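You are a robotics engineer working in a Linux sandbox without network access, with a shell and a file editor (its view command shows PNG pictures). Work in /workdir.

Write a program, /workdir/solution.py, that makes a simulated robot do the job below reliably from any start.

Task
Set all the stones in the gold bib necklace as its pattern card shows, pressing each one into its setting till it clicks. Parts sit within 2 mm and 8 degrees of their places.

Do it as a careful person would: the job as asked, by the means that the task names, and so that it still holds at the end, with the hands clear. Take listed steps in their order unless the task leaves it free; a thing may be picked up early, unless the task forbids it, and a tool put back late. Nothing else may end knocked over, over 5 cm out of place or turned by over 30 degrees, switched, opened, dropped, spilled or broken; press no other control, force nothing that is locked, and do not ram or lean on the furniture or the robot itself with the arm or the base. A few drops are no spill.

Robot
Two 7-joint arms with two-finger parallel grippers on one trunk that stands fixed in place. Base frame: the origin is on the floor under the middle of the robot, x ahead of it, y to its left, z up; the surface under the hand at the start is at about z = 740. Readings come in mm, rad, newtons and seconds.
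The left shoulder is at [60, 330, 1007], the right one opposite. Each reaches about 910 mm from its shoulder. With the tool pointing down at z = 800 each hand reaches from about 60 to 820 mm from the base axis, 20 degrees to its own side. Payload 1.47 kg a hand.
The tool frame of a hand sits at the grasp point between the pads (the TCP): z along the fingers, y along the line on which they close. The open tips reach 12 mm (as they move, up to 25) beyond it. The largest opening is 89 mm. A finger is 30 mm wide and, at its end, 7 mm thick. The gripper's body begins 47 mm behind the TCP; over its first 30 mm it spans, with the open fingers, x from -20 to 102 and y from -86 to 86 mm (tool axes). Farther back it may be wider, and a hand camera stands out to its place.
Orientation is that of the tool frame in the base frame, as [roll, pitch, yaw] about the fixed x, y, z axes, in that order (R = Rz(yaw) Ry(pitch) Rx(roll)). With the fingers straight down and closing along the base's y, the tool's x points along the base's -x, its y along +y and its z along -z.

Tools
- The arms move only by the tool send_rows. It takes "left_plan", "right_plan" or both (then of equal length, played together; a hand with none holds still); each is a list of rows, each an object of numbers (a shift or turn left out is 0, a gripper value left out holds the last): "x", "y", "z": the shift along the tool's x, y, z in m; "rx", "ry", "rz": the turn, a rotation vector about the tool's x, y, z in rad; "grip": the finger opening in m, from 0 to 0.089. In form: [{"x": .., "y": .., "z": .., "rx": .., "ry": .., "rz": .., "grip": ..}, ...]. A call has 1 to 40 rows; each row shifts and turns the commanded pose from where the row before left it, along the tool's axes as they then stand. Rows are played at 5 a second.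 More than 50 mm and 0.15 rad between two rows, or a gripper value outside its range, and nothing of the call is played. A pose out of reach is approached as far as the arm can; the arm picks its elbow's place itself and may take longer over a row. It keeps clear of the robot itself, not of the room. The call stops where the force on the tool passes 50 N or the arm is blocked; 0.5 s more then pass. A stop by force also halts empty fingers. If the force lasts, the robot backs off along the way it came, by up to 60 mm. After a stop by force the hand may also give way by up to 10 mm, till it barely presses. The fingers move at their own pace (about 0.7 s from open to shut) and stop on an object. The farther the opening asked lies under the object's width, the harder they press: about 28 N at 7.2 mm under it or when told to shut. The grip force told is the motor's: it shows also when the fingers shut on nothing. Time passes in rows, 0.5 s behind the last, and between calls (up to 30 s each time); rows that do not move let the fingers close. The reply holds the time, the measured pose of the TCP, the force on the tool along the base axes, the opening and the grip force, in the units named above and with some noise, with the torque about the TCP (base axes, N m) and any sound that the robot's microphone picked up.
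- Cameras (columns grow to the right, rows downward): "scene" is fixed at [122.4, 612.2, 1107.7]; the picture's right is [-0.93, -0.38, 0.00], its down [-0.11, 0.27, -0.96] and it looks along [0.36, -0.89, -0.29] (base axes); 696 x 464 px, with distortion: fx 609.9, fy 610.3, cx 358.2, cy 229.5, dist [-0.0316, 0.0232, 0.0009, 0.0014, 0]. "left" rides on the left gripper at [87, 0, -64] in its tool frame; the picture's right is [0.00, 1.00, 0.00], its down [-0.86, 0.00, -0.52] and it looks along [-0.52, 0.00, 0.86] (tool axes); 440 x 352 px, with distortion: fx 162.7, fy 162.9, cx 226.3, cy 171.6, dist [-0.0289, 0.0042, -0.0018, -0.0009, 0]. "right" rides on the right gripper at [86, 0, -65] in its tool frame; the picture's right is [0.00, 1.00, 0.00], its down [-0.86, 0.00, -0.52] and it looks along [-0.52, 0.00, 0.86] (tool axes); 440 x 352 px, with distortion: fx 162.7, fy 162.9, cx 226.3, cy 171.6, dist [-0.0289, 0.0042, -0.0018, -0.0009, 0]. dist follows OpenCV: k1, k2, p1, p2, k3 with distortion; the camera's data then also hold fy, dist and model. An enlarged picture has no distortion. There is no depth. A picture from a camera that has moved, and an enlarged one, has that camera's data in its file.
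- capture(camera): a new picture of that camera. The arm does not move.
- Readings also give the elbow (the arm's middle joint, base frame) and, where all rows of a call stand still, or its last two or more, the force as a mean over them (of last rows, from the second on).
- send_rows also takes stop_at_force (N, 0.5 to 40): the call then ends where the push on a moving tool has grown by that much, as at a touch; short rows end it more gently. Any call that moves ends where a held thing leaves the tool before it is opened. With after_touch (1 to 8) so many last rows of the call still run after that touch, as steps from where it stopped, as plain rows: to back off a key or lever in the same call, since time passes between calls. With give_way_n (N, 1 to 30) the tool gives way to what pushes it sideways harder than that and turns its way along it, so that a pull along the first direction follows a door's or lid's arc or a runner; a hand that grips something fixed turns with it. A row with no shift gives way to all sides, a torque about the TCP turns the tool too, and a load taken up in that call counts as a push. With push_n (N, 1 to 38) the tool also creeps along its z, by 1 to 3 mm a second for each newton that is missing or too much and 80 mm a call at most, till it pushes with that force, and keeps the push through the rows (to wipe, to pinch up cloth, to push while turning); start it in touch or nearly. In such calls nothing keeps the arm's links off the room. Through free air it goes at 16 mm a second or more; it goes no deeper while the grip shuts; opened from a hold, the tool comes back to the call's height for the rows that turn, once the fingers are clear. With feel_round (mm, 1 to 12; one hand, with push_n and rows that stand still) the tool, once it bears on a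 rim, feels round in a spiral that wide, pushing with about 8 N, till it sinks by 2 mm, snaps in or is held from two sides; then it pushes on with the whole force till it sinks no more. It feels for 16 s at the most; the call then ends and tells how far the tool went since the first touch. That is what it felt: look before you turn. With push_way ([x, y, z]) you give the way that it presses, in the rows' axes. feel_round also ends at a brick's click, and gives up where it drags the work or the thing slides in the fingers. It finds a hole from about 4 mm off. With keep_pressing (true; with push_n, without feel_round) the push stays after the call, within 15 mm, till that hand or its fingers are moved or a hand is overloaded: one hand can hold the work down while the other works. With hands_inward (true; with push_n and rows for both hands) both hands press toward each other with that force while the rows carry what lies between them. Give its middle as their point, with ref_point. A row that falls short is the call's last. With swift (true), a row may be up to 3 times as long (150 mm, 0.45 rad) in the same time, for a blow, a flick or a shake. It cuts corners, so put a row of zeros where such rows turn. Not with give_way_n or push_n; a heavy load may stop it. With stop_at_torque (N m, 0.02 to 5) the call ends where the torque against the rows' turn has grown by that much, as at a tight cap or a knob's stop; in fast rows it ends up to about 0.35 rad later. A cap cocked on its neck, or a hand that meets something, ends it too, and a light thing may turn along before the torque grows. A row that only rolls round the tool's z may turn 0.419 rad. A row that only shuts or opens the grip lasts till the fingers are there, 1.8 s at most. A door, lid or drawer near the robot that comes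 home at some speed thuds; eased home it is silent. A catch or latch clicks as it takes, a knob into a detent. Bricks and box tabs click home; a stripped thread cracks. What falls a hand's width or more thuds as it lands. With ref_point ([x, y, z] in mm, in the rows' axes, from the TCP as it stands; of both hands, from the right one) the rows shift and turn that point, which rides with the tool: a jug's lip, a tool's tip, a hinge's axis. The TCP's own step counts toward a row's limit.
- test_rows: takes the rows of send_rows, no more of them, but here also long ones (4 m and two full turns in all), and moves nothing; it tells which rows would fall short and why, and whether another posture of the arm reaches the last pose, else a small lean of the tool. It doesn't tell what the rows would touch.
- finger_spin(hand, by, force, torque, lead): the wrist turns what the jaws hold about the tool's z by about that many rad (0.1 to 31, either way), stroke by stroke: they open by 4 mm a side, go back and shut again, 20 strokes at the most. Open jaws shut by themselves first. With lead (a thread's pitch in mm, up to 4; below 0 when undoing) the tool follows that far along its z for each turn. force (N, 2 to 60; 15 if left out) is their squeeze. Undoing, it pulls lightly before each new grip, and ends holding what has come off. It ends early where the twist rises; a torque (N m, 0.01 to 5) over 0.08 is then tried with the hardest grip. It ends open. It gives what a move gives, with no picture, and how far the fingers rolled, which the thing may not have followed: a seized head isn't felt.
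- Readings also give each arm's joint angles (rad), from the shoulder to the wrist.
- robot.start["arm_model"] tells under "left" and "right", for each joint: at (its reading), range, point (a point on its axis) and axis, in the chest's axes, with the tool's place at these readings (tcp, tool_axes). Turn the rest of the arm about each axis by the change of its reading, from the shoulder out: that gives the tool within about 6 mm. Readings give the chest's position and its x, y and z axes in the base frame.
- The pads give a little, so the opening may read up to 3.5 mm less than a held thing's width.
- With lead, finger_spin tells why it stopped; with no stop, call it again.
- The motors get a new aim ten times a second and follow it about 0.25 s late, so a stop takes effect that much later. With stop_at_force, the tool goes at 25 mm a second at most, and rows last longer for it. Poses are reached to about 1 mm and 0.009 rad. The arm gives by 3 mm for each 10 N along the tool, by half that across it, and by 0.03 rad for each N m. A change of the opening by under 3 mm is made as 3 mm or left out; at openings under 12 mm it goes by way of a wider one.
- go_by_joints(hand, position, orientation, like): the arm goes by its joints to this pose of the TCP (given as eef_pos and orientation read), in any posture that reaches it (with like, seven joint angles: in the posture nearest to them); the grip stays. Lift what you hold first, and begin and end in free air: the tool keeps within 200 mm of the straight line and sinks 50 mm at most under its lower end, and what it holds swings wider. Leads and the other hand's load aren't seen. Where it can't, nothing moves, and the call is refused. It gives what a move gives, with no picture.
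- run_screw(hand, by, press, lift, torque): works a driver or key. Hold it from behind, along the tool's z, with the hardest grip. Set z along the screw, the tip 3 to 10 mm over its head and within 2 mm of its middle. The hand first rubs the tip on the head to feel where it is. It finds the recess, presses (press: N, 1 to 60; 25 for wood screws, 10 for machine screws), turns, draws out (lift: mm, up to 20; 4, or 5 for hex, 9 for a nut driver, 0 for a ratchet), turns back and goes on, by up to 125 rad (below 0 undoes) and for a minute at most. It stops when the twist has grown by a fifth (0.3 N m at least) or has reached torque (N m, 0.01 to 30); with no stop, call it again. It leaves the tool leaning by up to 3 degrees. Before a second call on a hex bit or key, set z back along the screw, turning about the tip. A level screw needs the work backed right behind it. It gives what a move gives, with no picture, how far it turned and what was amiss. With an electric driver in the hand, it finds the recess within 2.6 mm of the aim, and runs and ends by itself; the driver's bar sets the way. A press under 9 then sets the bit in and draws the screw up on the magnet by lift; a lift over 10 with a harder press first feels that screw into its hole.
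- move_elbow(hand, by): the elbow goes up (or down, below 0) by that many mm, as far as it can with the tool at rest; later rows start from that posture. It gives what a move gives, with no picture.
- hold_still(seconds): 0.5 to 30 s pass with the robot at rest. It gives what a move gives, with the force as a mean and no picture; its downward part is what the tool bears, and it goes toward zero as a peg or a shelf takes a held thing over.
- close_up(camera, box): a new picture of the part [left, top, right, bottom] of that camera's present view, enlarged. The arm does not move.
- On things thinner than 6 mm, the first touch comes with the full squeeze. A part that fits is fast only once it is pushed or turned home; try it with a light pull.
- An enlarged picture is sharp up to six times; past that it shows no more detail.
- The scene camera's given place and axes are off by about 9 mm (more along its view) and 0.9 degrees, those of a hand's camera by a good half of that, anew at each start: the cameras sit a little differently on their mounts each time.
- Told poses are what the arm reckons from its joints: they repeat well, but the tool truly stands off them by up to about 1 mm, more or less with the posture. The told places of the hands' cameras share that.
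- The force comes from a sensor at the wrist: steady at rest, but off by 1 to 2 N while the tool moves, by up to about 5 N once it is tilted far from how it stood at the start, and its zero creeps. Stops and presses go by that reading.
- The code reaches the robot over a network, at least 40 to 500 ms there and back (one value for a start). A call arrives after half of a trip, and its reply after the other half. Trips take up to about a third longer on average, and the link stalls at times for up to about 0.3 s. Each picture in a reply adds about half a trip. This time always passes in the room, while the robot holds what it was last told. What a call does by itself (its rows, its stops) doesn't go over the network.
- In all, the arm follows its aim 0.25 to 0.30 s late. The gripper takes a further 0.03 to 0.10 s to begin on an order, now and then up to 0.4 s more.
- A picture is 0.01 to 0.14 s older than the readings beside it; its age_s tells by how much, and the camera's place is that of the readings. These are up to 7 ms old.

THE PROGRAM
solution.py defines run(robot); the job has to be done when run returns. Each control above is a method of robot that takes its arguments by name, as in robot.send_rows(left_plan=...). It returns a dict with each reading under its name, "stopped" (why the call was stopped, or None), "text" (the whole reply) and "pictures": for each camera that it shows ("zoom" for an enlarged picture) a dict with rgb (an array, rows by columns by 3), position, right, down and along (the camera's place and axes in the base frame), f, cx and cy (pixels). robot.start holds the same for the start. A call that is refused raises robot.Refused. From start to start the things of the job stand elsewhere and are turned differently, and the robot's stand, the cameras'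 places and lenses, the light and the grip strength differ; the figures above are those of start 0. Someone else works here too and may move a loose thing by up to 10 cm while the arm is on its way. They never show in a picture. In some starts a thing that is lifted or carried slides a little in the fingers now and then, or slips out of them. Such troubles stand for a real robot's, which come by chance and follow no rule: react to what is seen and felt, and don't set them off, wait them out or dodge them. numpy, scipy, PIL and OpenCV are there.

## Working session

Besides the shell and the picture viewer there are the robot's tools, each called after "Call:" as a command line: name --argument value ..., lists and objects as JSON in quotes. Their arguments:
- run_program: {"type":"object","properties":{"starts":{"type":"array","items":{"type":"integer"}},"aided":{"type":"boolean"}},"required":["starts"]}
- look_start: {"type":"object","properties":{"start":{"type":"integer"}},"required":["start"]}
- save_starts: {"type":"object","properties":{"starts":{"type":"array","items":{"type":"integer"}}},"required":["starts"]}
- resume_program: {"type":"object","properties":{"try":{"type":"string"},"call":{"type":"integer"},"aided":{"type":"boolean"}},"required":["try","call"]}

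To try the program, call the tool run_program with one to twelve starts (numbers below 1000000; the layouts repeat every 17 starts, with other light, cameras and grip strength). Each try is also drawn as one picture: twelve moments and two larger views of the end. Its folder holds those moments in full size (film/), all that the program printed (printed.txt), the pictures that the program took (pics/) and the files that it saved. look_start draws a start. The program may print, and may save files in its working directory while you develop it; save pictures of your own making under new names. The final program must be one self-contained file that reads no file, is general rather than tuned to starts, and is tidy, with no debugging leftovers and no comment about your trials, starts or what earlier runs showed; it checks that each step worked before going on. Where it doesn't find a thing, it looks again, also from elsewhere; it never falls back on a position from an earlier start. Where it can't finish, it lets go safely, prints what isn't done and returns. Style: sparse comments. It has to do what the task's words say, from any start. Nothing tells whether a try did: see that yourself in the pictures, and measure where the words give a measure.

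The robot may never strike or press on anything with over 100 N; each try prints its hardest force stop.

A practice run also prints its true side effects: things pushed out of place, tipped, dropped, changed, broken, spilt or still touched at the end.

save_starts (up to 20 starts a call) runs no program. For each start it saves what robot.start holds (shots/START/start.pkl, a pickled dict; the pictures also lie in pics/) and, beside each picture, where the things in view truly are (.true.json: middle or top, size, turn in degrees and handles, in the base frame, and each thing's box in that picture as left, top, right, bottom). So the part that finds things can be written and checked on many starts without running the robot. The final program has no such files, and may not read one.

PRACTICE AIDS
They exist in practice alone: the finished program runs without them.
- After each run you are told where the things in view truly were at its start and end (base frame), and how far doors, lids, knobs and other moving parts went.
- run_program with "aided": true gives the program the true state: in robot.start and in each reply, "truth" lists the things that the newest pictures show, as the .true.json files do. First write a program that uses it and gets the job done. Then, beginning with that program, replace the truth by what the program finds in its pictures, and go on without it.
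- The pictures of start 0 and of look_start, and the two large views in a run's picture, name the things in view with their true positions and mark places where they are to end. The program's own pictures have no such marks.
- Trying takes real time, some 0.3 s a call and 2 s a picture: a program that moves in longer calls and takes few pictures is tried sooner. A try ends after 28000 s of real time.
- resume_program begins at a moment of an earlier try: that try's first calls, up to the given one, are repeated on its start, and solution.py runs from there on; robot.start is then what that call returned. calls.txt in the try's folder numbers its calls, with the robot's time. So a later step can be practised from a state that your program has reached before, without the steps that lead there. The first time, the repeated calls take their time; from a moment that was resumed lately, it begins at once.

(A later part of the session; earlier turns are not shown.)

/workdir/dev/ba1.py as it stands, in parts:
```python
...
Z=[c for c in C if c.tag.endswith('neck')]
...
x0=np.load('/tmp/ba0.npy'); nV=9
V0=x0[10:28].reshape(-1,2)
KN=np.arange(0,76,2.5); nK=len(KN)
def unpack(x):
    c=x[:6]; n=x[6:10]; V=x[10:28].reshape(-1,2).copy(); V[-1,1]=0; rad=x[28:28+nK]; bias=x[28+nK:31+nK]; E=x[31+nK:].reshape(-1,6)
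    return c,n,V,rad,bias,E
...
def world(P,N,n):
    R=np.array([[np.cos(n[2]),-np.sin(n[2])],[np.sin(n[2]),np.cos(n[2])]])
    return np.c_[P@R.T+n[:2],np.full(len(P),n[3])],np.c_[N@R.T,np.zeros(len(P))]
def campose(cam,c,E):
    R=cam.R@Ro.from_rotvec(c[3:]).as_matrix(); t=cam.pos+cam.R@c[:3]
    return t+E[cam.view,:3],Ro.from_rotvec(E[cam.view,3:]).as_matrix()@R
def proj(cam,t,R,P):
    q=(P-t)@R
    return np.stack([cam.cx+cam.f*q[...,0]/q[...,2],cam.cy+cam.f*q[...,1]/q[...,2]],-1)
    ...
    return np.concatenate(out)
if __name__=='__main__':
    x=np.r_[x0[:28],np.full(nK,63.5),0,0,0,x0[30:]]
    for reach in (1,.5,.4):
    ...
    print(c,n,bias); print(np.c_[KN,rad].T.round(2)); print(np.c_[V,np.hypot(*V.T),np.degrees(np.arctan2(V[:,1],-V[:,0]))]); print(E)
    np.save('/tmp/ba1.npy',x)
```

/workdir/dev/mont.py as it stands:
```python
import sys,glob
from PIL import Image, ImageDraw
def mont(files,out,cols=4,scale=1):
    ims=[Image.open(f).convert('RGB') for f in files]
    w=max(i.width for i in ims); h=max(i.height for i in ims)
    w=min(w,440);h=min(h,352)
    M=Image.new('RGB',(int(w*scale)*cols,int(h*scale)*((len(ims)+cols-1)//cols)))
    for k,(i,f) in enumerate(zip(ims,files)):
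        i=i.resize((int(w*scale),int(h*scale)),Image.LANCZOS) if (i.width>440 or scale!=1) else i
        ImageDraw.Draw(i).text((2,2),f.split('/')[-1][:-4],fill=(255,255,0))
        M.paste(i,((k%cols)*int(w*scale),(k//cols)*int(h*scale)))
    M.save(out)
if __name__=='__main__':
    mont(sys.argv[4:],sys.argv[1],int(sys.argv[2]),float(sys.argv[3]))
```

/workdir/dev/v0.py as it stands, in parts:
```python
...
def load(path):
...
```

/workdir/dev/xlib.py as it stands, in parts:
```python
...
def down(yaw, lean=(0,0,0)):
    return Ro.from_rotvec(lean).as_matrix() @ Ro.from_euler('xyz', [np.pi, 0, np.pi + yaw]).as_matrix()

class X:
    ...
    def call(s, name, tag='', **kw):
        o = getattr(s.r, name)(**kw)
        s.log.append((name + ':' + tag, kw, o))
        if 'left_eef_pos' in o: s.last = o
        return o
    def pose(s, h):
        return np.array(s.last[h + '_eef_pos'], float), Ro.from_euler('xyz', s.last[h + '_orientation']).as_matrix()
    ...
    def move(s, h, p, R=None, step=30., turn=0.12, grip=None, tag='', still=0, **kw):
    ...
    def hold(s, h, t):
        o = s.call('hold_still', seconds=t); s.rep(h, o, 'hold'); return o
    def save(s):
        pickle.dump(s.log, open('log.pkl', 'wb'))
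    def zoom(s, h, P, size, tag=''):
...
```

View /tmp/r.png

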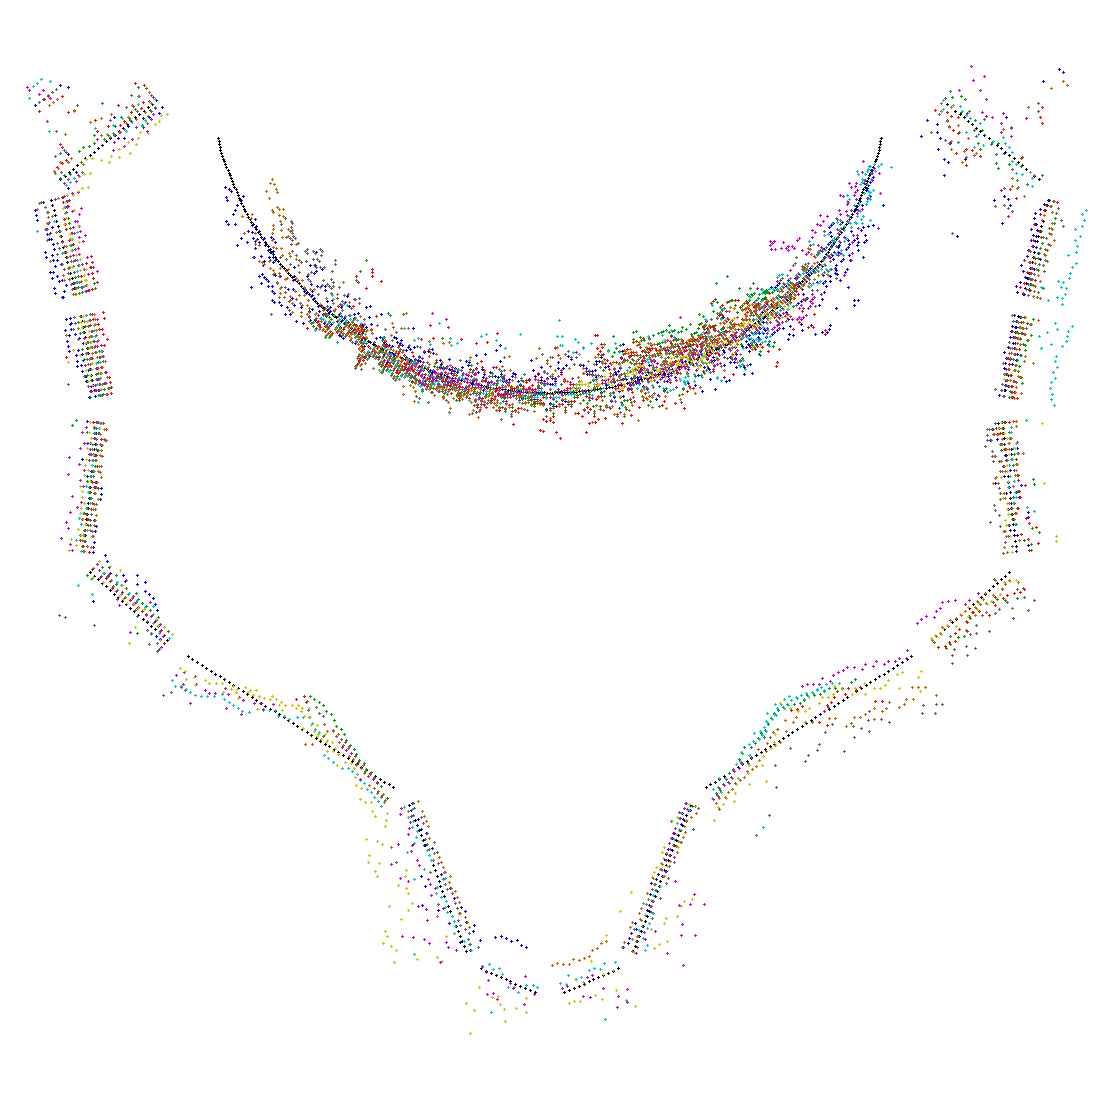

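```bash
cd /workdir; python3 - <<'EOF'
s=open('dev/ba1.py').read()
s=s.replace("nV=9\nV0=x0[10:28].reshape(-1,2)","nV=10\nV0=x0[10:28].reshape(-1,2); V0=np.insert(V0,6,(V0[5]+V0[6])/2+[.1,0],0)")
s=s.replace("V=x[10:28]","V=x[10:30]").replace("x[28:28+nK]","x[30:30+nK]").replace("x[28+nK:31+nK]","x[30+nK:33+nK]").replace("x[31+nK:]","x[33+nK:]").replace("x=np.r_[x0[:28],","x=np.r_[x0[:10],V0.ravel(),")
open('dev/ba1.py','w').write(s)
EOF
python3 dev/ba1.py; cat > /tmp/p.py <<'EOF'
import sys; sys.path.insert(0,'dev')
from ba1 import *
x=np.load('/tmp/ba1.npy')
c,n,V,rad,bias,E=unpack(x)
def patch(cam,u,v,z,half=16,res=.08):
    U,W=np.meshgrid(np.arange(u+half,u-half,-res),np.arange(v+half,v-half,-res),indexing='ij')
    P,_=world(np.c_[U.ravel(),W.ravel()],np.zeros((1,2)).repeat(U.size,0),n); P[:,2]=z
    t,R=campose(cam,c,E); uv=(proj(cam,t,R,P)-bias[1:]).reshape(*U.shape,2).astype(np.float32)
    ok=(uv[...,0].min()>0)&(uv[...,0].max()<440)&(uv[...,1].min()>0)&(uv[...,1].max()<351)
    return cv2.remap(cam.rgb,uv[...,0],uv[...,1],cv2.INTER_CUBIC),ok
if __name__=='__main__':
  rows=[]
  for z in (762,766):
    row=[]
    for v in (0,2,3,4,5):
        for cam in Z[v*6:v*6+6]:
            im,ok=patch(cam,-115,0,z)
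            if ok: break
        for k in range(0,400,25): im[k,::4]=(255,0,255) if k==200 else (0,0,255); im[::4,k]=(255,0,255) if k==200 else (0,0,255)
        row.append(im)
    rows.append(np.hstack(row))
  cv2.imwrite('/tmp/r.png',np.vstack(rows)[...,::-1])
EOF
python3 /tmp/p.py
```

```text
1 6863 0.2288879454471689
0.5 6916 0.23514668639357386
0.4 6926 0.23300866430004807
[-2.5912 -0.8579  1.3014  0.0046 -0.0063  0.0007] [ 668.6844 -223.4083    0.002   761.9979] [ 0.6225 -0.4505  0.309 ]
[[ 0.    2.5   5.    7.5  10.   12.5  15.   17.5  20.   22.5  25.   27.5  30.   32.5  35.   37.5  40.   42.5  45.   47.5  50.   52.5  55.   57.5
  60.   62.5  65.   67.5  70.   72.5  75.  ]
 [63.53 63.49 63.53 63.43 63.5  63.45 63.33 63.36 63.52 63.38 63.28 63.29 63.5  63.58 63.45 63.36 63.44 63.64 63.52 63.49 63.63 63.72 63.58 63.62
  63.76 63.85 63.63 63.61 63.66 63.79 63.5 ]]
[[  -8.1599   71.3106   71.776    83.4722]
 [ -25.8615   92.8633   96.3971   74.438 ]
 [ -47.4122   87.1403   99.2036   61.4498]
 [ -67.0368   83.5822  107.1444   51.2688]
 [ -95.4647   86.6939  128.9548   42.2434]
 [-112.1093   67.6692  130.9489   31.1152]
 [-124.5999   47.4781  133.3391   20.8591]
 [-138.2059   26.7234  140.7658   10.9436]
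 [-169.3342   14.4861  169.9527    4.8896]
 [-175.8205    0.      175.8205    0.    ]]
[[-0.1211 -0.1352 -0.1422 -0.0005  0.      0.0001]
 [ 0.142  -0.0774 -0.1092  0.0005  0.0001 -0.0003]
 [-0.1139 -0.0936  0.2699  0.0006 -0.     -0.0003]
 [-0.0152 -0.0491  0.0118  0.0003 -0.      0.0003]
 [-0.0062 -0.1085 -0.0429  0.0002 -0.0004  0.0003]
 [-0.0711  0.1673 -0.2362  0.0005 -0.0006  0.0003]
 [-0.0341  0.1205 -0.0363  0.      0.0001 -0.0001]
 [ 0.2196  0.176   0.2858  0.0004  0.0001 -0.0003]]
```

View /tmp/r.png

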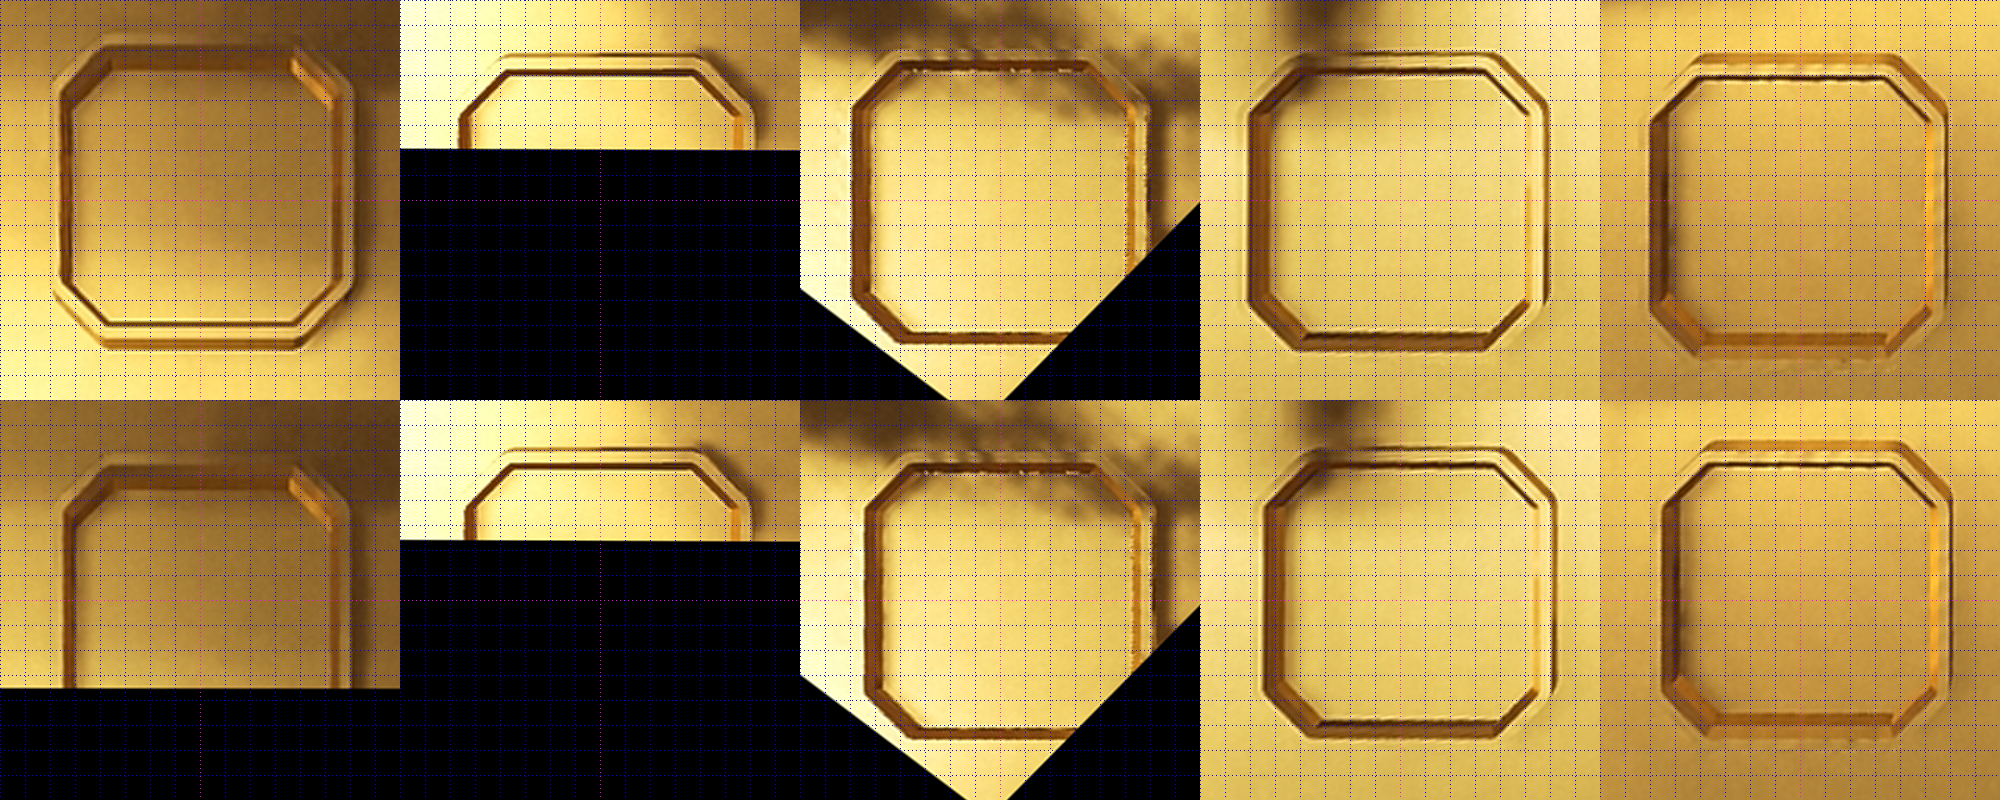

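```bash
cd /workdir; cp /tmp/p.py dev/patch.py; cat > /tmp/q.py <<'EOF'
import sys; sys.path.insert(0,'dev')
from patch import *
S=[(-26.3,76.8),(-55.8,59.8),(-74.8,32.8),(-81.5,0),(-91,72),(-109,38),(-115,0),(-156,0)]
def avg(u,v,z,half=18,res=.06):
    acc=0;w=0
    for sg in (1,-1):
      for cam in Z:
        im,ok=patch(cam,u,v*sg,z,half,res)
        m=cv2.erode((im.max(2)>0).astype(np.uint8),np.ones((21,21),np.uint8))>0
        if m.mean()<.3: continue
        g=np.log(cv2.GaussianBlur(im.astype(np.float32).sum(2),(0,0),1.5)+30)
        e=np.minimum(np.hypot(cv2.Sobel(g,-1,1,0),cv2.Sobel(g,-1,0,1)),.4)*m
        if sg<0: e=np.roll(e[:,::-1],1,1); m=np.roll(m[:,::-1],1,1)
        acc=acc+e; w=w+m
    return acc/np.maximum(w,1)
for z in (765,765.4,765.8,766.2,766.6):
    a=avg(*S[1],z); print(z,(cv2.Laplacian(cv2.GaussianBlur(a.astype(np.float32),(0,0),1.5),-1)**2).sum())
ims=[]
for u,v in S:
    a=avg(u,v,765.8).astype(np.float32)
    b=a-cv2.GaussianBlur(a,(0,0),6)
    f=np.roll(b[::-1,::-1],(1,1),(0,1))
    r=cv2.matchTemplate(b,f[40:-40,40:-40],cv2.TM_CCORR); i,j=np.unravel_index(r.argmax(),r.shape)
    print((u,v),u-(i-40)*.03,v-(j-40)*.03)
    im=cv2.cvtColor(np.clip(a/a.max()*255,0,255).astype(np.uint8),cv2.COLOR_GRAY2BGR)
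    for k in range(0,600,50): im[k,::4]=(255,0,255) if k==300 else (0,0,255); im[::4,k]=(255,0,255) if k==300 else (0,0,255)
    ims.append(im[:600,:600]); np.save(f'/tmp/set{len(ims)-1}.npy',a)
cv2.imwrite('/tmp/r.png',np.vstack([np.hstack(ims[:4]),np.hstack(ims[4:])]))
EOF
python3 /tmp/q.py
```

```text
765 5.0708404
765.4 5.2702065
765.8 4.0581927
766.2 2.5831861
766.6 1.8050528
(-26.3, 76.8) -27.05 75.66
(-55.8, 59.8) -56.459999999999994 58.599999999999994
(-74.8, 32.8) -74.5 32.08
(-81.5, 0) -81.05 0.0
(-91, 72) -90.46 71.52
(-109, 38) -108.76 37.82
(-115, 0) -115.09 0.0
(-156, 0) -156.93 0.0
```

View /tmp/r.png

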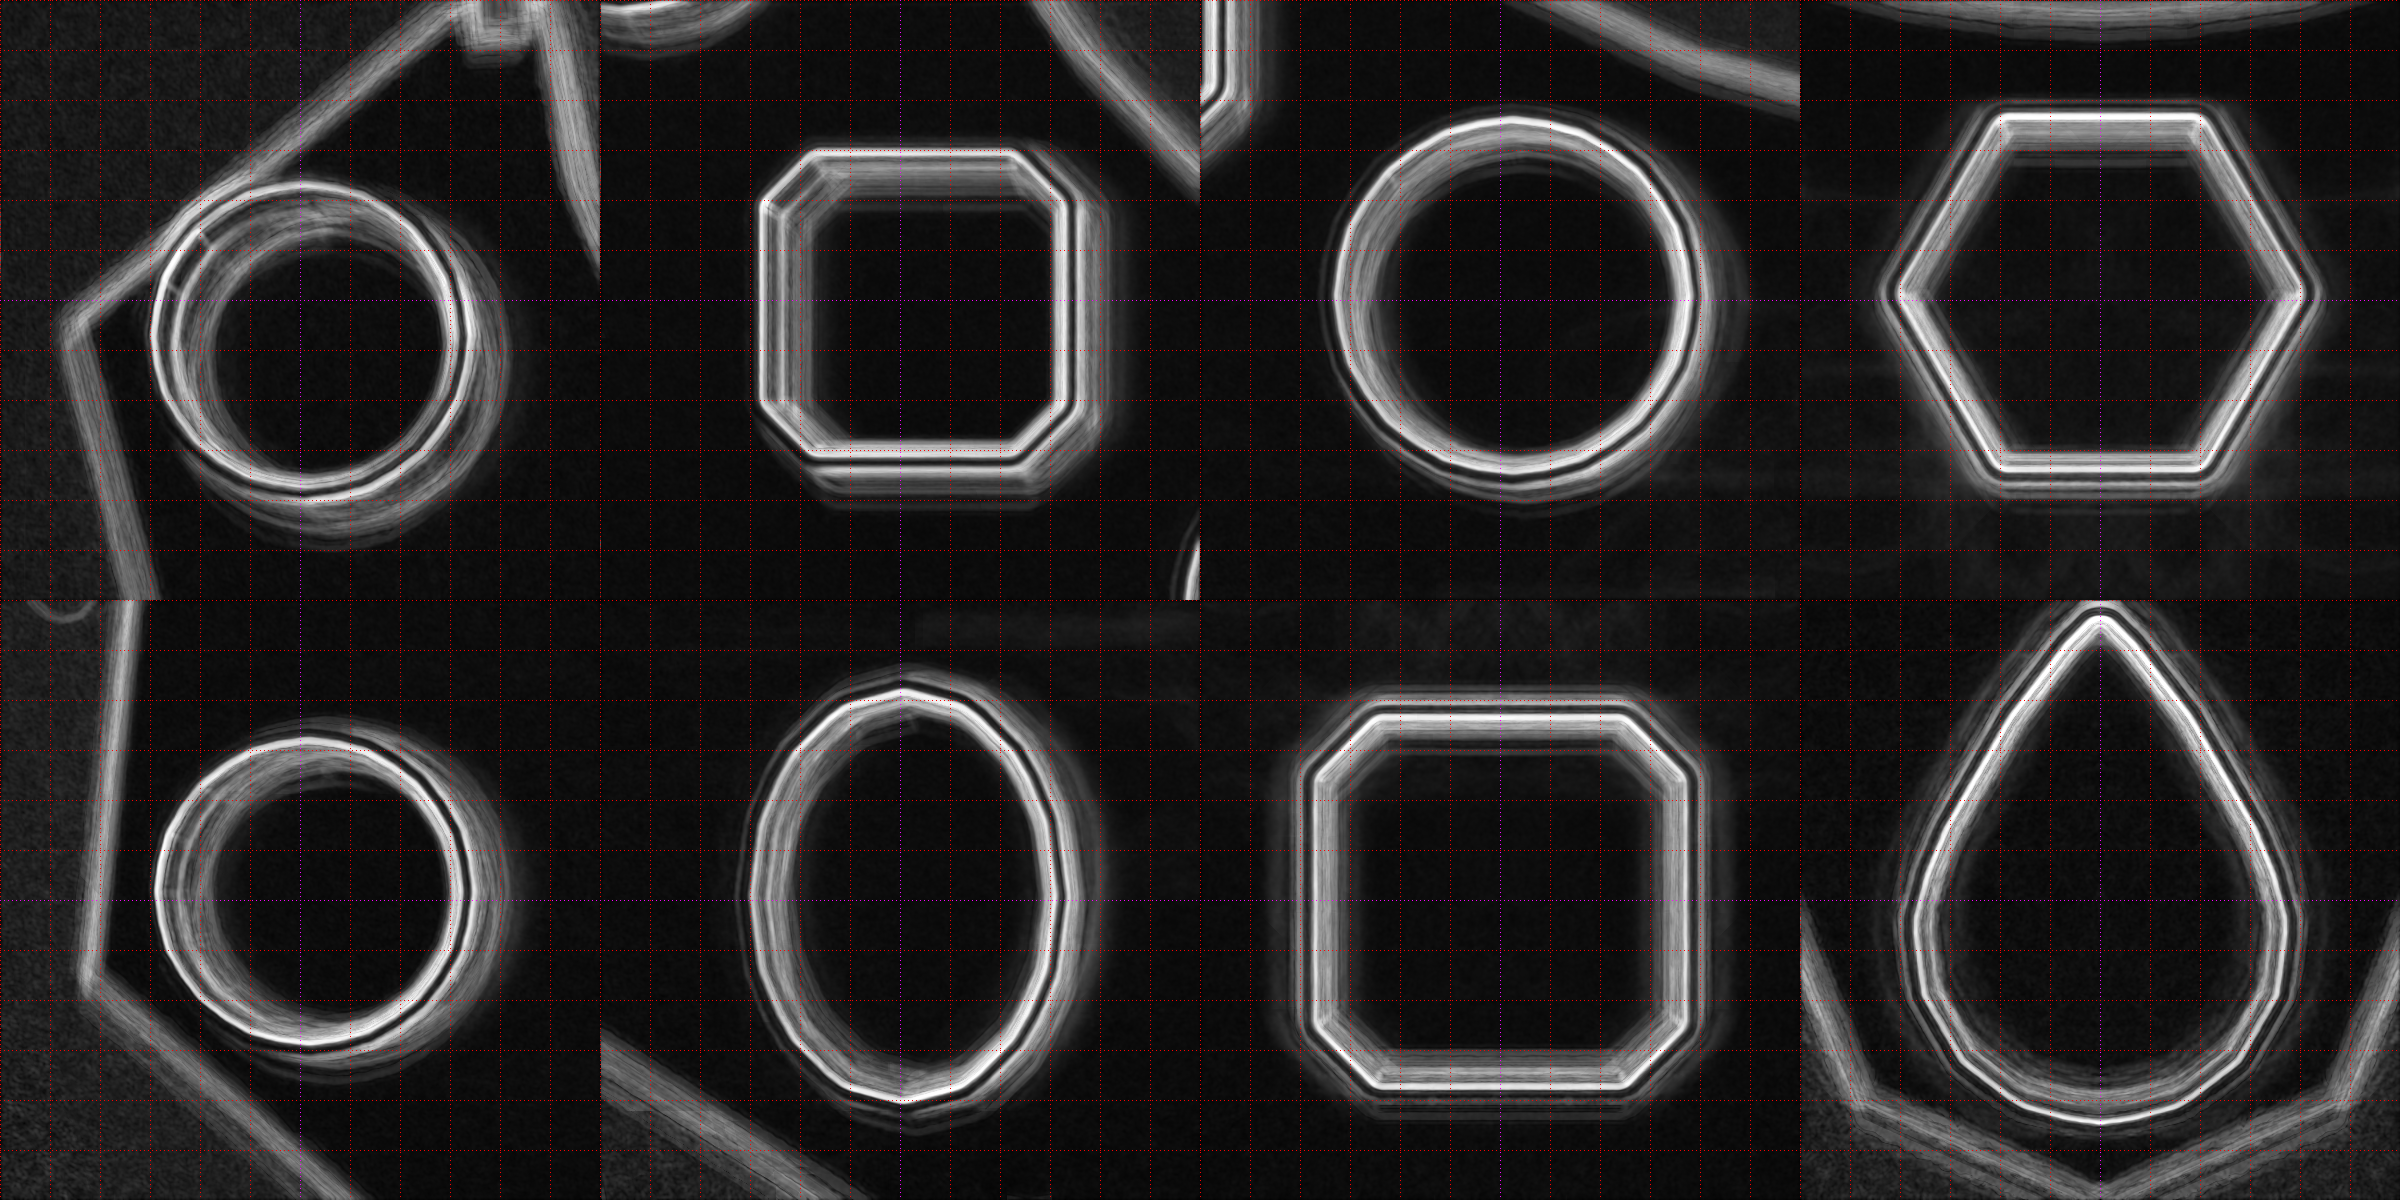

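```bash
cd /workdir; cat > dev/setfit.py <<'EOF'
import sys; sys.path.insert(0,'dev')
from patch import *
from scipy.optimize import minimize
def ngon(a,b,n,ph=0):
    t=ph+np.arange(n)*2*np.pi/n; return np.c_[a*np.cos(t),b*np.sin(t)]
def sq(h,k=.69): return h*np.array([(1,-k),(1,k),(k,1),(-k,1),(-1,k),(-1,-k),(-k,-1),(k,-1)])
def grow(P,d):
    e=np.roll(P,-1,0)-P; nn=np.c_[e[:,1],-e[:,0]]/np.linalg.norm(e,axis=1)[:,None]; m=nn+np.roll(nn,1,0)
    return P+d*m/(m*nn).sum(1)[:,None]
def dense(P,k=6):
    e=np.roll(P,-1,0)-P; nn=np.c_[e[:,1],-e[:,0]]/np.linalg.norm(e,axis=1)[:,None]
    t=(np.arange(k)+1)/(k+1)
    return (P[:,None]+t[None,:,None]*e[:,None]).reshape(-1,2),nn.repeat(k,0)
G=[cv2.GaussianBlur(np.log(c.rgb.astype(np.float32).sum(2)+30),(0,0),.6) for c in Z]
PO=[campose(cam,c,E) for cam in Z]
def score(P,N,z):
    s=0
    for sg in (1,-1):
        W,NN=world(P*[1,sg],N*[1,sg],n); W[:,2]=z
        for cam,g,(t,R) in zip(Z,G,PO):
            uv=proj(cam,t,R,np.vstack([W+NN*.12,W-NN*.12]))-bias[1:]
            if uv.min()<1 or uv[:,0].max()>438 or uv[:,1].max()>349: continue
            v=map_coordinates(g,uv.T[::-1],order=1).reshape(2,-1)
            s+=np.tanh((v[0]-v[1])/.2).mean()
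    return s
S=[(-28.0,76.2,ngon(8,8,16)),(-56.3,58.8,sq(8)),(-74.5,32.1,ngon(9.5,9.5,16)),(-81.05,0,ngon(11,11,6,np.pi/6)),(-90.4,71.6,ngon(8,8,16)),(-108.76,37.8,ngon(11,8,16)),(-115.1,0,sq(10))]
if __name__=='__main__':
  for u,v,P in S:
    def f(p):
        Q,N=dense(grow(P,p[2])); return -score(Q+p[:2],N,p[3])
    p0=np.array([u,v,1.05,765.3])
    r=minimize(f,p0,method='Nelder-Mead',options=dict(initial_simplex=np.vstack([p0,p0+np.eye(4)*.15]),xatol=.01,fatol=.01))
    print(r.x.round(2),round(r.fun,1),np.hypot(*r.x[:2]).round(2))
  H=np.array([(0,620),(82,718),(150,822),(175,878),(186,930),(176,993),(138,1058),(75,1104),(0,1121)])
  H=np.c_[-156-(H[:,1]-900)*.06,H[:,0]*.06]
  def mk(p):
    h=p[:18].reshape(-1,2).copy(); h[[0,-1],1]=0; return np.vstack([h,h[-2:0:-1]*[1,-1]])
  def f(p):
    Q,N=dense(mk(p)); return -score(Q,N,765.3)+((p-H.ravel())**2).sum()*.2
  r=minimize(f,H.ravel(),method='Powell',options=dict(xtol=.01,ftol=.001,direc=np.eye(18)*.05))
  T=grow(mk(r.x),-1.05); print(r.fun,mk(r.x)[:9].round(2).tolist(),T[:9].round(2).tolist())
EOF
time python3 dev/setfit.py
```

```text
[-2.7700e+01  7.6440e+01  6.9000e-01  7.6527e+02] -3.3 81.3
[-55.87  59.19   1.14 765.28] -21.4 81.39
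[-74.47  32.1    1.14 765.45] -23.9 81.09
[-81.01   0.     1.08 765.66] -14.4 81.01
[-90.44  71.66   1.17 765.37] -11.6 115.39
[-108.77   37.87    1.21  765.54] -9.3 115.17
[-115.18    0.      1.11  765.6 ] -12.6 115.18
-6.096533511254904 [[-138.6, 0.0], [-144.71, 5.16], [-151.38, 9.06], [-154.59, 10.44], [-157.69, 11.3], [-161.77, 10.63], [-165.75, 8.27], [-168.49, 4.57], [-169.43, 0.0]] [[-140.23, 0.0], [-145.32, 4.3], [-151.86, 8.12], [-154.94, 9.45], [-157.75, 10.23], [-161.41, 9.62], [-165.03, 7.48], [-167.51, 4.13], [-168.36, 0.0]]
real	0m4.168s
user	0m4.131s
sys	0m0.152s
```

```bash
cd /workdir; cat > /tmp/q.py <<'EOF'
import sys; sys.path.insert(0,'dev')
from setfit import *
u,v,P=S[0]
Q,N=dense(grow(P,1.14))
sc=[(score(Q+[a,b],N,765.4),a,b) for a in np.arange(-28.8,-27.4,.05) for b in np.arange(76,77.2,.05)]
print(min(sc),max(sc))
for run in ('003','004'):
  import glob
  C=load(glob.glob(f'runs/{run}*/log.pkl')[0])
  seen={}
  for c in C:
    if c.hand=='right': seen.setdefault(c.last['clock'],[]).append(c)
  for k,G in seen.items():
    p,R=G[0].tool
    Rc=Ro.from_matrix([c.R for c in G]).mean().as_matrix()
    a=np.radians(31.1); M=np.array([[0,-np.cos(a),-np.sin(a)],[1,0,0],[0,-np.sin(a),np.cos(a)]])
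    Rt=Rc@M.T
    print(k,len(G),p,np.round(np.mean([c.pos for c in G],0)-p-Rt@[86.2,0,-65],2),np.round(Ro.from_matrix(R.T@Rt).as_rotvec(),4),np.std([c.pos for c in G],0).round(2))
EOF
python3 /tmp/q.py
```

```text
(np.float32(-1.4328756), np.float64(-28.8), np.float64(77.14999999999993)) (np.float32(6.9624915), np.float64(-28.299999999999994), np.float64(76.69999999999996))
0.0 1 [ 418.4 -315.4 1032.8] [-0.5   0.69 -0.17] [-0.0002  0.0005  0.0014] [0. 0. 0.]
2.7 5 [ 646.6 -225.8  899.7] [-0.85  1.1  -0.5 ] [-0.0003 -0.0016  0.001 ] [0.07 0.12 0.14]
5.1 7 [ 655.8 -224.7  831.1] [-0.05  1.31 -1.47] [-0.0006 -0.0007  0.0004] [0.07 0.06 0.07]
8.0 2 [ 575.5 -224.5  828.6] [ 0.02  0.57 -0.65] [ 0.0009  0.0016 -0.0004] [0.1  0.05 0.05]
10.8 2 [ 602.  -454.1  830.1] [-0.74  0.79 -0.61] [0.0013 0.0007 0.001 ] [0.   0.05 0.05]
12.7 2 [ 501.  -454.8  810.6] [-0.49  0.58 -0.66] [0.0027 0.0007 0.0009] [0.05 0.   0.05]
14.2 2 [ 500.7 -458.   809.6] [-0.58  0.45 -0.03] [ 0.0014 -0.0005  0.0001] [0.05 0.05 0.05]
0.0 1 [ 418.4 -315.4 1032.8] [-0.5   0.69 -0.17] [-0.0002  0.0005  0.0014] [0. 0. 0.]
36.6 7 [ 581.1 -225.3  880.2] [-0.39  0.77 -0.48] [-0.0005 -0.0002  0.0009] [0. 0. 0.]
41.2 7 [ 667.5 -225.3  880. ] [-0.51  0.65 -0.36] [0.0003 0.0002 0.0011] [0.   0.   0.05]
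45.6 7 [ 667.4 -225.1  830. ] [-0.39  0.58 -0.69] [ 0.0003 -0.0001  0.0008] [0. 0. 0.]
51.0 7 [ 616.1 -189.8  860. ] [-0.45  0.65 -0.23] [-0.0004 -0.0008 -0.0002] [0.   0.05 0.  ]
56.5 7 [ 580.8 -175.2  860.2] [-0.25  0.73 -0.32] [-0.0009 -0.0001  0.0004] [0. 0. 0.]
61.9 7 [ 548.2 -187.9  859.9] [-0.34  0.67 -0.07] [-0.0011 -0.0016  0.0009] [0. 0. 0.]
70.2 7 [ 631.1 -224.9  859.8] [-0.57  0.66 -0.32] [0.     0.0006 0.001 ] [0. 0. 0.]
76.3 7 [ 623.9 -249.6  859.8] [-0.46  0.63 -0.5 ] [0.0014 0.0008 0.0002] [0. 0. 0.]
```

```bash
cd /workdir; cat > dev/e3.py <<'EOF'
def touch(x, h, depth, step=1., f=3, tag='touch'):
    p, R = x.cmd[h]
    return x.move(h, p - [0, 0, depth], step=step, stop_at_force=f, tag=tag)
def run(robot):
    x = X(robot)
    try:
        h = 'right'
        B = np.array([500., -300.])
        x.move(h, [*B, 830], down(0))
        for g in (0, 16, 22, 30, 45):
            x.move(h, [*B, 790], down(0), grip=g, still=5)
            x.call('close_up', f'tips{g}', camera=h, box=[181, 180, 271, 252])
            touch(x, h, 20); x.hold(h, 0.5)
            x.move(h, [*B, 790], down(0))
        S = np.array([516., -481.])
        x.move(h, [*S, 800], down(0), grip=25, still=2)
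        x.zoom(h, [*S, 750], 40, 'pre')
        x.move(h, [*S, 777], down(0))
        touch(x, h, 15); x.hold(h, 0.5)
        z = x.pose(h)[0][2] + x.last[h + '_contact_force'][2] * 0.3
        print('floor', z)
        x.move(h, [*S, z + 4.5], down(0), still=2)
        x.zoom(h, [*S, 750], 40, 'open')
        x.move(h, [*S, z + 4.5], grip=8, still=3)
        x.zoom(h, [*S, 750], 40, 'shut')
        x.move(h, [*S, z + 40], still=2)
        x.zoom(h, [*S, 790], 40, 'up')
        T = np.array([613.4, -283.2])
        x.move(h, [*T, z + 4.5 + 18 + 8], still=2)
        x.zoom(h, [*T, 770], 40, 'over')
        x.call('capture', 'over', camera=h)
        for k in range(14):
            o = x.move(h, [*T, z + 4.5 + 18 + 5 - k], tag='press', still=2)
            if k % 3 == 2: x.zoom(h, [*T, 768], 40, 'press')
            if o[h + '_contact_force'][2] > 35: break
        print(o['text'])
        x.move(h, [*T, z + 4.5 + 18], tag='ease', still=2)
        x.move(h, [*T, z + 4.5 + 18], grip=21, tag='open', still=2)
        x.zoom(h, [*T, 768], 40, 'rel')
        x.move(h, [*T, z + 60], still=2)
        x.zoom(h, [*T, 768], 40, 'done')
    finally:
        x.save()
EOF
cat dev/xlib.py dev/e3.py > solution.py
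```

```text
(no output)
```

Call:
run_program --starts '[13]' --aided true

```text
start 13: the program ran to its end; ended at 74 s after 63 calls; force stops 0; side effects: none; picture: runs/005_start13/film.png
truly, at the start (base frame, mm): teardrop stone middle [516.0, -432.0, 750.0], turned -90.0 degrees; square stone middle [593.0, -56.0, 750.0], turned -82.0 degrees; hexagon stone middle [466.0, -481.0, 750.0], turned -90.0 degrees; oval stone middle [487.0, -21.0, 750.0], turned -82.0 degrees; oval stone middle [566.0, -482.0, 750.0], turned -90.0 degrees; round stone middle [543.0, -63.0, 750.0], turned -82.0 degrees; round stone middle [616.0, -432.0, 750.0], turned -90.0 degrees; round stone middle [466.0, -431.0, 750.0], turned -90.0 degrees; round stone middle [635.0, 0.0, 750.0], turned -82.0 degrees; square stone middle [586.0, -7.0, 750.0], turned -82.0 degrees; square stone middle [516.0, -482.0, 750.0], turned -90.0 degrees; round stone middle [566.0, -432.0, 750.0], turned -90.0 degrees; round stone middle [494.0, -70.0, 750.0], turned -82.0 degrees; yarn peg middle [552.0, 85.0, 801.0], turned -90.0 degrees; winding handle middle [504.0, 85.0, 778.0], turned -90.0 degrees; bib necklace middle [616.0, -225.0, 763.0], turned -90.0 degrees
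truly, at the end (base frame, mm): teardrop stone middle [516.0, -432.0, 750.0], turned -90.0 degrees; square stone middle [593.0, -56.0, 750.0], turned -82.0 degrees; hexagon stone middle [466.0, -481.0, 750.0], turned -90.0 degrees; oval stone middle [487.0, -21.0, 750.0], turned -82.0 degrees; oval stone middle [566.0, -482.0, 750.0], turned -90.0 degrees; round stone middle [543.0, -63.0, 750.0], turned -82.0 degrees; round stone middle [616.0, -432.0, 750.0], turned -90.0 degrees; round stone middle [466.0, -431.0, 750.0], turned -90.0 degrees; round stone middle [635.0, 0.0, 750.0], turned -82.0 degrees; square stone middle [586.0, -7.0, 750.0], turned -82.0 degrees; square stone middle [516.0, -482.0, 750.0], turned -90.0 degrees; round stone middle [566.0, -432.0, 750.0], turned -90.0 degrees; round stone middle [494.0, -70.0, 750.0], turned -82.0 degrees; bib necklace middle [616.0, -225.0, 763.0], turned -90.0 degrees; stone tray middle [541.0, -457.0, 744.0], turned -90.0 degrees; stone tray middle [564.0, -35.0, 744.0], turned -82.0 degrees
3 0.1 54.9 2.77 []
r press [ 613.4 -283.2  801.2] err [-0.1  -1.    0.77] [ 0.0086 -0.002   0.0016] None [0.1, -0.1, 0.1] 7.3 0.0 56.2 2.77 []
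r press [ 613.4 -283.2  800.2] err [ 0.   -0.8   0.67] [ 0.0086 -0.002   0.0016] None [0.1, -0.1, 0.2] 7.3 0.1 57.6 2.768 []
r press [ 613.4 -283.2  799.2] err [-0.1  -0.9   0.97] [ 0.0086 -0.002   0.0016] None [0.1, -0.2, 0.1] 7.3 0.0 59.1 2.766 []
r press [ 613.4 -283.2  798.2] err [-0.2  -0.8   0.87] [ 0.0086 -0.002   0.0016] None [0.1, -0.1, 0.2] 7.3 0.1 60.4 2.766 []
r press [ 613.4 -283.2  797.2] err [-0.2  -0.9   0.67] [ 0.0086 -0.002   0.0016] None [0.1, -0.1, 0.0] 7.3 0.0 61.8 2.765 []
r press [ 613.4 -283.2  796.2] err [ 0.1  -0.8   0.77] [ 0.0086 -0.002   0.0016] None [0.1, -0.2, 0.0] 7.3 0.1 63.5 2.763 []
r press [ 613.4 -283.2  795.2] err [-0.1  -0.7   0.67] [ 0.0086 -0.002   0.0016] None [0.0, -0.2, 0.1] 7.3 0.1 64.8 2.763 []
r press [ 613.4 -283.2  794.2] err [-0.2  -1.    0.67] [ 0.0086 -0.002   0.0016] None [0.0, -0.1, 0.2] 7.3 0.0 66.2 2.761 []
r press [ 613.4 -283.2  793.2] err [-0.4  -0.8   0.77] [ 0.0086 -0.002   0.0016] None [0.0, -0.2, 0.2] 7.3 0.0 67.7 2.759 []
r press [ 613.4 -283.2  792.2] err [-0.1  -0.9   0.57] [ 0.0086 -0.002   0.0016] None [0.0, -0.2, 0.2] 7.3 0.1 69.0 2.759 []
clock: 69.0
left_eef_pos: [462.9, -7.5, 1100.8]
left_orientation: [-3.141, 0.0, -3.141]
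left_contact_force: [0.2, -0.1, 0.4]
left_mean force: [0.13, -0.04, 0.42]
left_torque: [0.02, 0.04, -0.01]
left_gripper_width: 88.8
left_gripper_force: 0.1
left_joint angles: [0.557, 0.182, 0.162, 1.438, -0.03, 1.525, -2.424]
left_elbow: [144.0, 268.0, 1285.9]
right_eef_pos: [613.3, -284.1, 792.8]
right_orientation: [3.133, 0.002, -3.14]
right_contact_force: [0.0, -0.2, 0.2]
right_mean force: [0.12, -0.16, 0.14]
right_torque: [0.03, 0.02, 0.01]
right_gripper_width: 7.3
right_gripper_force: 0.1
right_joint angles: [-2.3, -0.735, 2.26, 1.841, 0.721, 0.918, 2.759]
right_elbow: [238.1, -192.0, 1202.1]
right joints allow a turn about the tool's z of: [0.349, -6.109]
chest position: [-0.1, -0.0, 1007.0]
chest axes: [[1.0, 0.0, 0.0], [0.0, 1.0, 0.0], [0.0, 0.0, 1.0]]
r ease [ 613.4 -283.2  800.2] err [-0.2  -0.8   0.97] [ 0.0086 -0.002   0.0016] None [0.1, -0.2, -0.1] 7.3 0.1 70.3 2.765 []
r open [ 613.4 -283.2  800.2] err [-0.2  -0.8   0.87] [ 0.0086 -0.002   0.0016] None [0.1, -0.3, -0.2] 21.3 0.0 71.8 2.765 []
r  [ 613.4 -283.2  837.7] err [ 0.1  -1.1   1.47] [ 0.0086 -0.002   0.0016] None [0.1, -0.5, -0.1] 21.3 0.0 73.6 2.805 []
```

```bash
cd /workdir; head -n -22 runs/005*/printed.txt | cut -c1-250 | head -48; python3 dev/mont.py /tmp/m.png 4 1 $(ls runs/005*/pics/*.png | tail -n +4 | head -20)
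```

```text
r  [ 500. -300.  830.] err [0.2 0.3 0.3] [-0.0006  0.002   0.0036] None [-0.1, 0.1, 0.2] 88.8 0.0 2.3 2.889 []
r  [ 500. -300.  790.] err [-0.6 -0.5 -0.3] [ 0.0004  0.002  -0.0016] None [0.0, 0.1, 0.2] 0.0 22.3 4.4 2.779 []
r touch [ 500. -300.  770.] err [ 0.2  0.  14.5] [ 0.0004  0.002  -0.0016] stopped in row 7 (right hand): the force on the tool changed by as much as was asked; the commanded pose now lies on the row's line, as far along as the tool got [0.0, -0.1, 0
r hold [ 500.2 -300.   784.5] err [0.1 0.  0. ] [0. 0. 0.] None [0.1, -0.1, -0.1] 0.0 21.9 7.9 2.765 []
r  [ 500. -300.  790.] err [ 0.1  0.1 -0.3] [ 0.0004  0.002  -0.0016] None [0.0, 0.0, -0.2] 0.0 22.9 8.8 2.775 []
r  [ 500. -300.  790.] err [ 0.1  0.2 -0.4] [ 0.0004  0.002  -0.0016] None [0.1, 0.1, -0.2] 15.9 0.0 10.9 2.775 []
r touch [ 500. -300.  770.] err [ 0.1  0.1 15.3] [ 0.0004  0.002  -0.0016] stopped in row 7 (right hand): the force on the tool changed by as much as was asked; the commanded pose now lies on the row's line, as far along as the tool got [0.1, -0.1, 0
r hold [ 500.1 -299.9  785.3] err [0. 0. 0.] [0. 0. 0.] None [0.2, -0.1, 0.0] 15.9 0.0 14.3 2.763 []
r  [ 500. -300.  790.] err [ 0.   0.2 -0.3] [ 0.0004  0.002  -0.0036] None [0.2, -0.1, -0.2] 15.9 0.1 15.2 2.773 []
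r  [ 500. -300.  790.] err [ 0.2  0.  -0.2] [-0.0036 -0.002   0.0006] None [0.1, 0.0, 0.0] 21.9 0.1 17.4 2.772 []
r touch [ 500. -300.  770.] err [ 0.2  0.  15.2] [-0.0036 -0.002   0.0016] stopped in row 7 (right hand): the force on the tool changed by as much as was asked; the commanded pose now lies on the row's line, as far along as the tool got [0.2, 0.0, 0.
r hold [ 500.2 -300.   785.2] err [0.  0.  0.1] [ 0.     0.    -0.001] None [0.1, -0.1, 0.4] 21.9 0.1 20.8 2.758 []
r  [ 500. -300.  790.] err [-0.3 -0.5  0.3] [-0.0036 -0.002   0.0006] None [-0.1, -0.1, -0.1] 21.9 0.1 21.9 2.768 []
r  [ 500. -300.  790.] err [-0.6 -0.8  0.5] [ 0.0036 -0.007   0.0004] None [0.2, 0.0, 0.0] 30.0 0.0 24.0 2.761 []
r touch [ 500. -300.  770.] err [-0.5 -0.9 15.3] [ 0.0036 -0.007   0.0004] stopped in row 7 (right hand): the force on the tool changed by as much as was asked; the commanded pose now lies on the row's line, as far along as the tool got [0.2, 0.1, 0.
r hold [ 499.5 -300.9  785.3] err [0. 0. 0.] [0. 0. 0.] None [-0.1, 0.0, 0.1] 30.0 0.0 27.4 2.745 []
r  [ 500. -300.  790.] err [-0.4  0.5 -0.2] [-0.0016  0.005  -0.0006] None [0.1, -0.2, -0.1] 30.0 0.2 28.3 2.766 []
r  [ 500. -300.  790.] err [-0.3  0.4 -0.2] [-0.0036  0.005  -0.0006] None [0.1, -0.1, -0.1] 44.8 0.0 30.4 2.766 []
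r touch [ 500. -300.  770.] err [ 0.6  0.4 13.8] [-0.0016  0.005  -0.0006] stopped in row 8 (right hand): the force on the tool changed by as much as was asked; the commanded pose now lies on the row's line, as far along as the tool got [0.1, -0.1, 0
r hold [ 500.6 -299.6  783.8] err [-0.1 -0.1  0. ] [0. 0. 0.] None [0.1, -0.1, 0.2] 44.8 0.1 34.0 2.751 []
r  [ 500. -300.  790.] err [-0.8  1.1  0. ] [ 0.0036 -0.002   0.0016] None [0.1, -0.1, 0.0] 44.8 0.0 35.0 2.758 []
r  [ 516. -481.  800.] err [-0.1  4.  -1.2] [-0.0036 -0.002   0.0036] None [-2.7, 7.9, 0.4] 23.5 0.0 37.5 2.367 []
r  [ 516. -481.  777.] err [1.8 3.8 1.1] [-0.0136 -0.003   0.0066] None [-1.1, 8.0, 4.5] 24.0 0.1 38.6 2.328 []
r touch [ 516. -481.  762.] err [ 1.9  3.9 15.3] [-0.0206 -0.0051  0.0085] stopped in row 3 (right hand): the force on the tool changed by as much as was asked; the commanded pose now lies on the row's line, as far along as the tool got [-0.4, 2.4, 1
r hold [ 517.9 -477.1  777.3] err [0.  0.1 0.1] [0.002 0.002 0.   ] None [0.1, 1.7, 1.1] 24.8 0.0 41.1 2.328 []
floor 777.73
r  [ 516.  -481.   782.2] err [ 0.4   4.4  -2.33] [0.0016 0.005  0.0076] None [0.8, 6.9, -1.4] 23.5 0.1 42.4 2.323 []
r  [ 516.  -481.   782.2] err [-0.1  -0.3  -0.53] [ 0.0086 -0.002   0.0016] None [0.1, -0.1, 0.0] 7.3 0.0 44.3 2.314 []
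r  [ 516.  -481.   817.7] err [-0.4  -0.5  -0.43] [ 0.0086 -0.002   0.0016] None [0.1, -0.2, -0.1] 7.3 0.2 46.1 2.375 []
r  [ 613.4 -283.2  808.2] err [ 0.1  -0.5   1.07] [ 0.0086 -0.002   0.0016] None [0.0, -0.1, -0.1] 7.3 0.3 49.0 2.779 []
r press [ 613.4 -283.2  805.2] err [ 0.   -0.9   0.97] [ 0.0086 -0.002   0.0016] None [0.0, -0.2, 0.1] 7.3 0.1 50.8 2.773 []
r press [ 613.4 -283.2  804.2] err [-0.1  -0.9   0.87] [ 0.0086 -0.002   0.0016] None [0.0, -0.2, -0.1] 7.3 0.0 52.0 2.773 []
r press [ 613.4 -283.2  803.2] err [ 0.1  -0.9   0.67] [ 0.0086 -0.002   0.0016] None [0.2, -0.2, 0.0] 7.3 0.1 53.4 2.772 []
r press [ 613.4 -283.2  802.2] err [ 0.   -0.7   0.87] [ 0.0086 -0.002   0.0016] None [0.0, -0.2, 0.1] 7.3 0.1 54.9 2.77 []
r press [ 613.4 -283.2  801.2] err [-0.1  -1.    0.77] [ 0.0086 -0.002   0.0016] None [0.1, -0.1, 0.1] 7.3 0.0 56.2 2.77 []
r press [ 613.4 -283.2  800.2] err [ 0.   -0.8   0.67] [ 0.0086 -0.002   0.0016] None [0.1, -0.1, 0.2] 7.3 0.1 57.6 2.768 []
r press [ 613.4 -283.2  799.2] err [-0.1  -0.9   0.97] [ 0.0086 -0.002   0.0016] None [0.1, -0.2, 0.1] 7.3 0.0 59.1 2.766 []
r press [ 613.4 -283.2  798.2] err [-0.2  -0.8   0.87] [ 0.0086 -0.002   0.0016] None [0.1, -0.1, 0.2] 7.3 0.1 60.4 2.766 []
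r press [ 613.4 -283.2  797.2] err [-0.2  -0.9   0.67] [ 0.0086 -0.002   0.0016] None [0.1, -0.1, 0.0] 7.3 0.0 61.8 2.765 []
r press [ 613.4 -283.2  796.2] err [ 0.1  -0.8   0.77] [ 0.0086 -0.002   0.0016] None [0.1, -0.2, 0.0] 7.3 0.1 63.5 2.763 []
r press [ 613.4 -283.2  795.2] err [-0.1  -0.7   0.67] [ 0.0086 -0.002   0.0016] None [0.0, -0.2, 0.1] 7.3 0.1 64.8 2.763 []
r press [ 613.4 -283.2  794.2] err [-0.2  -1.    0.67] [ 0.0086 -0.002   0.0016] None [0.0, -0.1, 0.2] 7.3 0.0 66.2 2.761 []
r press [ 613.4 -283.2  793.2] err [-0.4  -0.8   0.77] [ 0.0086 -0.002   0.0016] None [0.0, -0.2, 0.2] 7.3 0.0 67.7 2.759 []
r press [ 613.4 -283.2  792.2] err [-0.1  -0.9   0.57] [ 0.0086 -0.002   0.0016] None [0.0, -0.2, 0.2] 7.3 0.1 69.0 2.759 []
clock: 69.0
left_eef_pos: [462.9, -7.5, 1100.8]
left_orientation: [-3.141, 0.0, -3.141]
```

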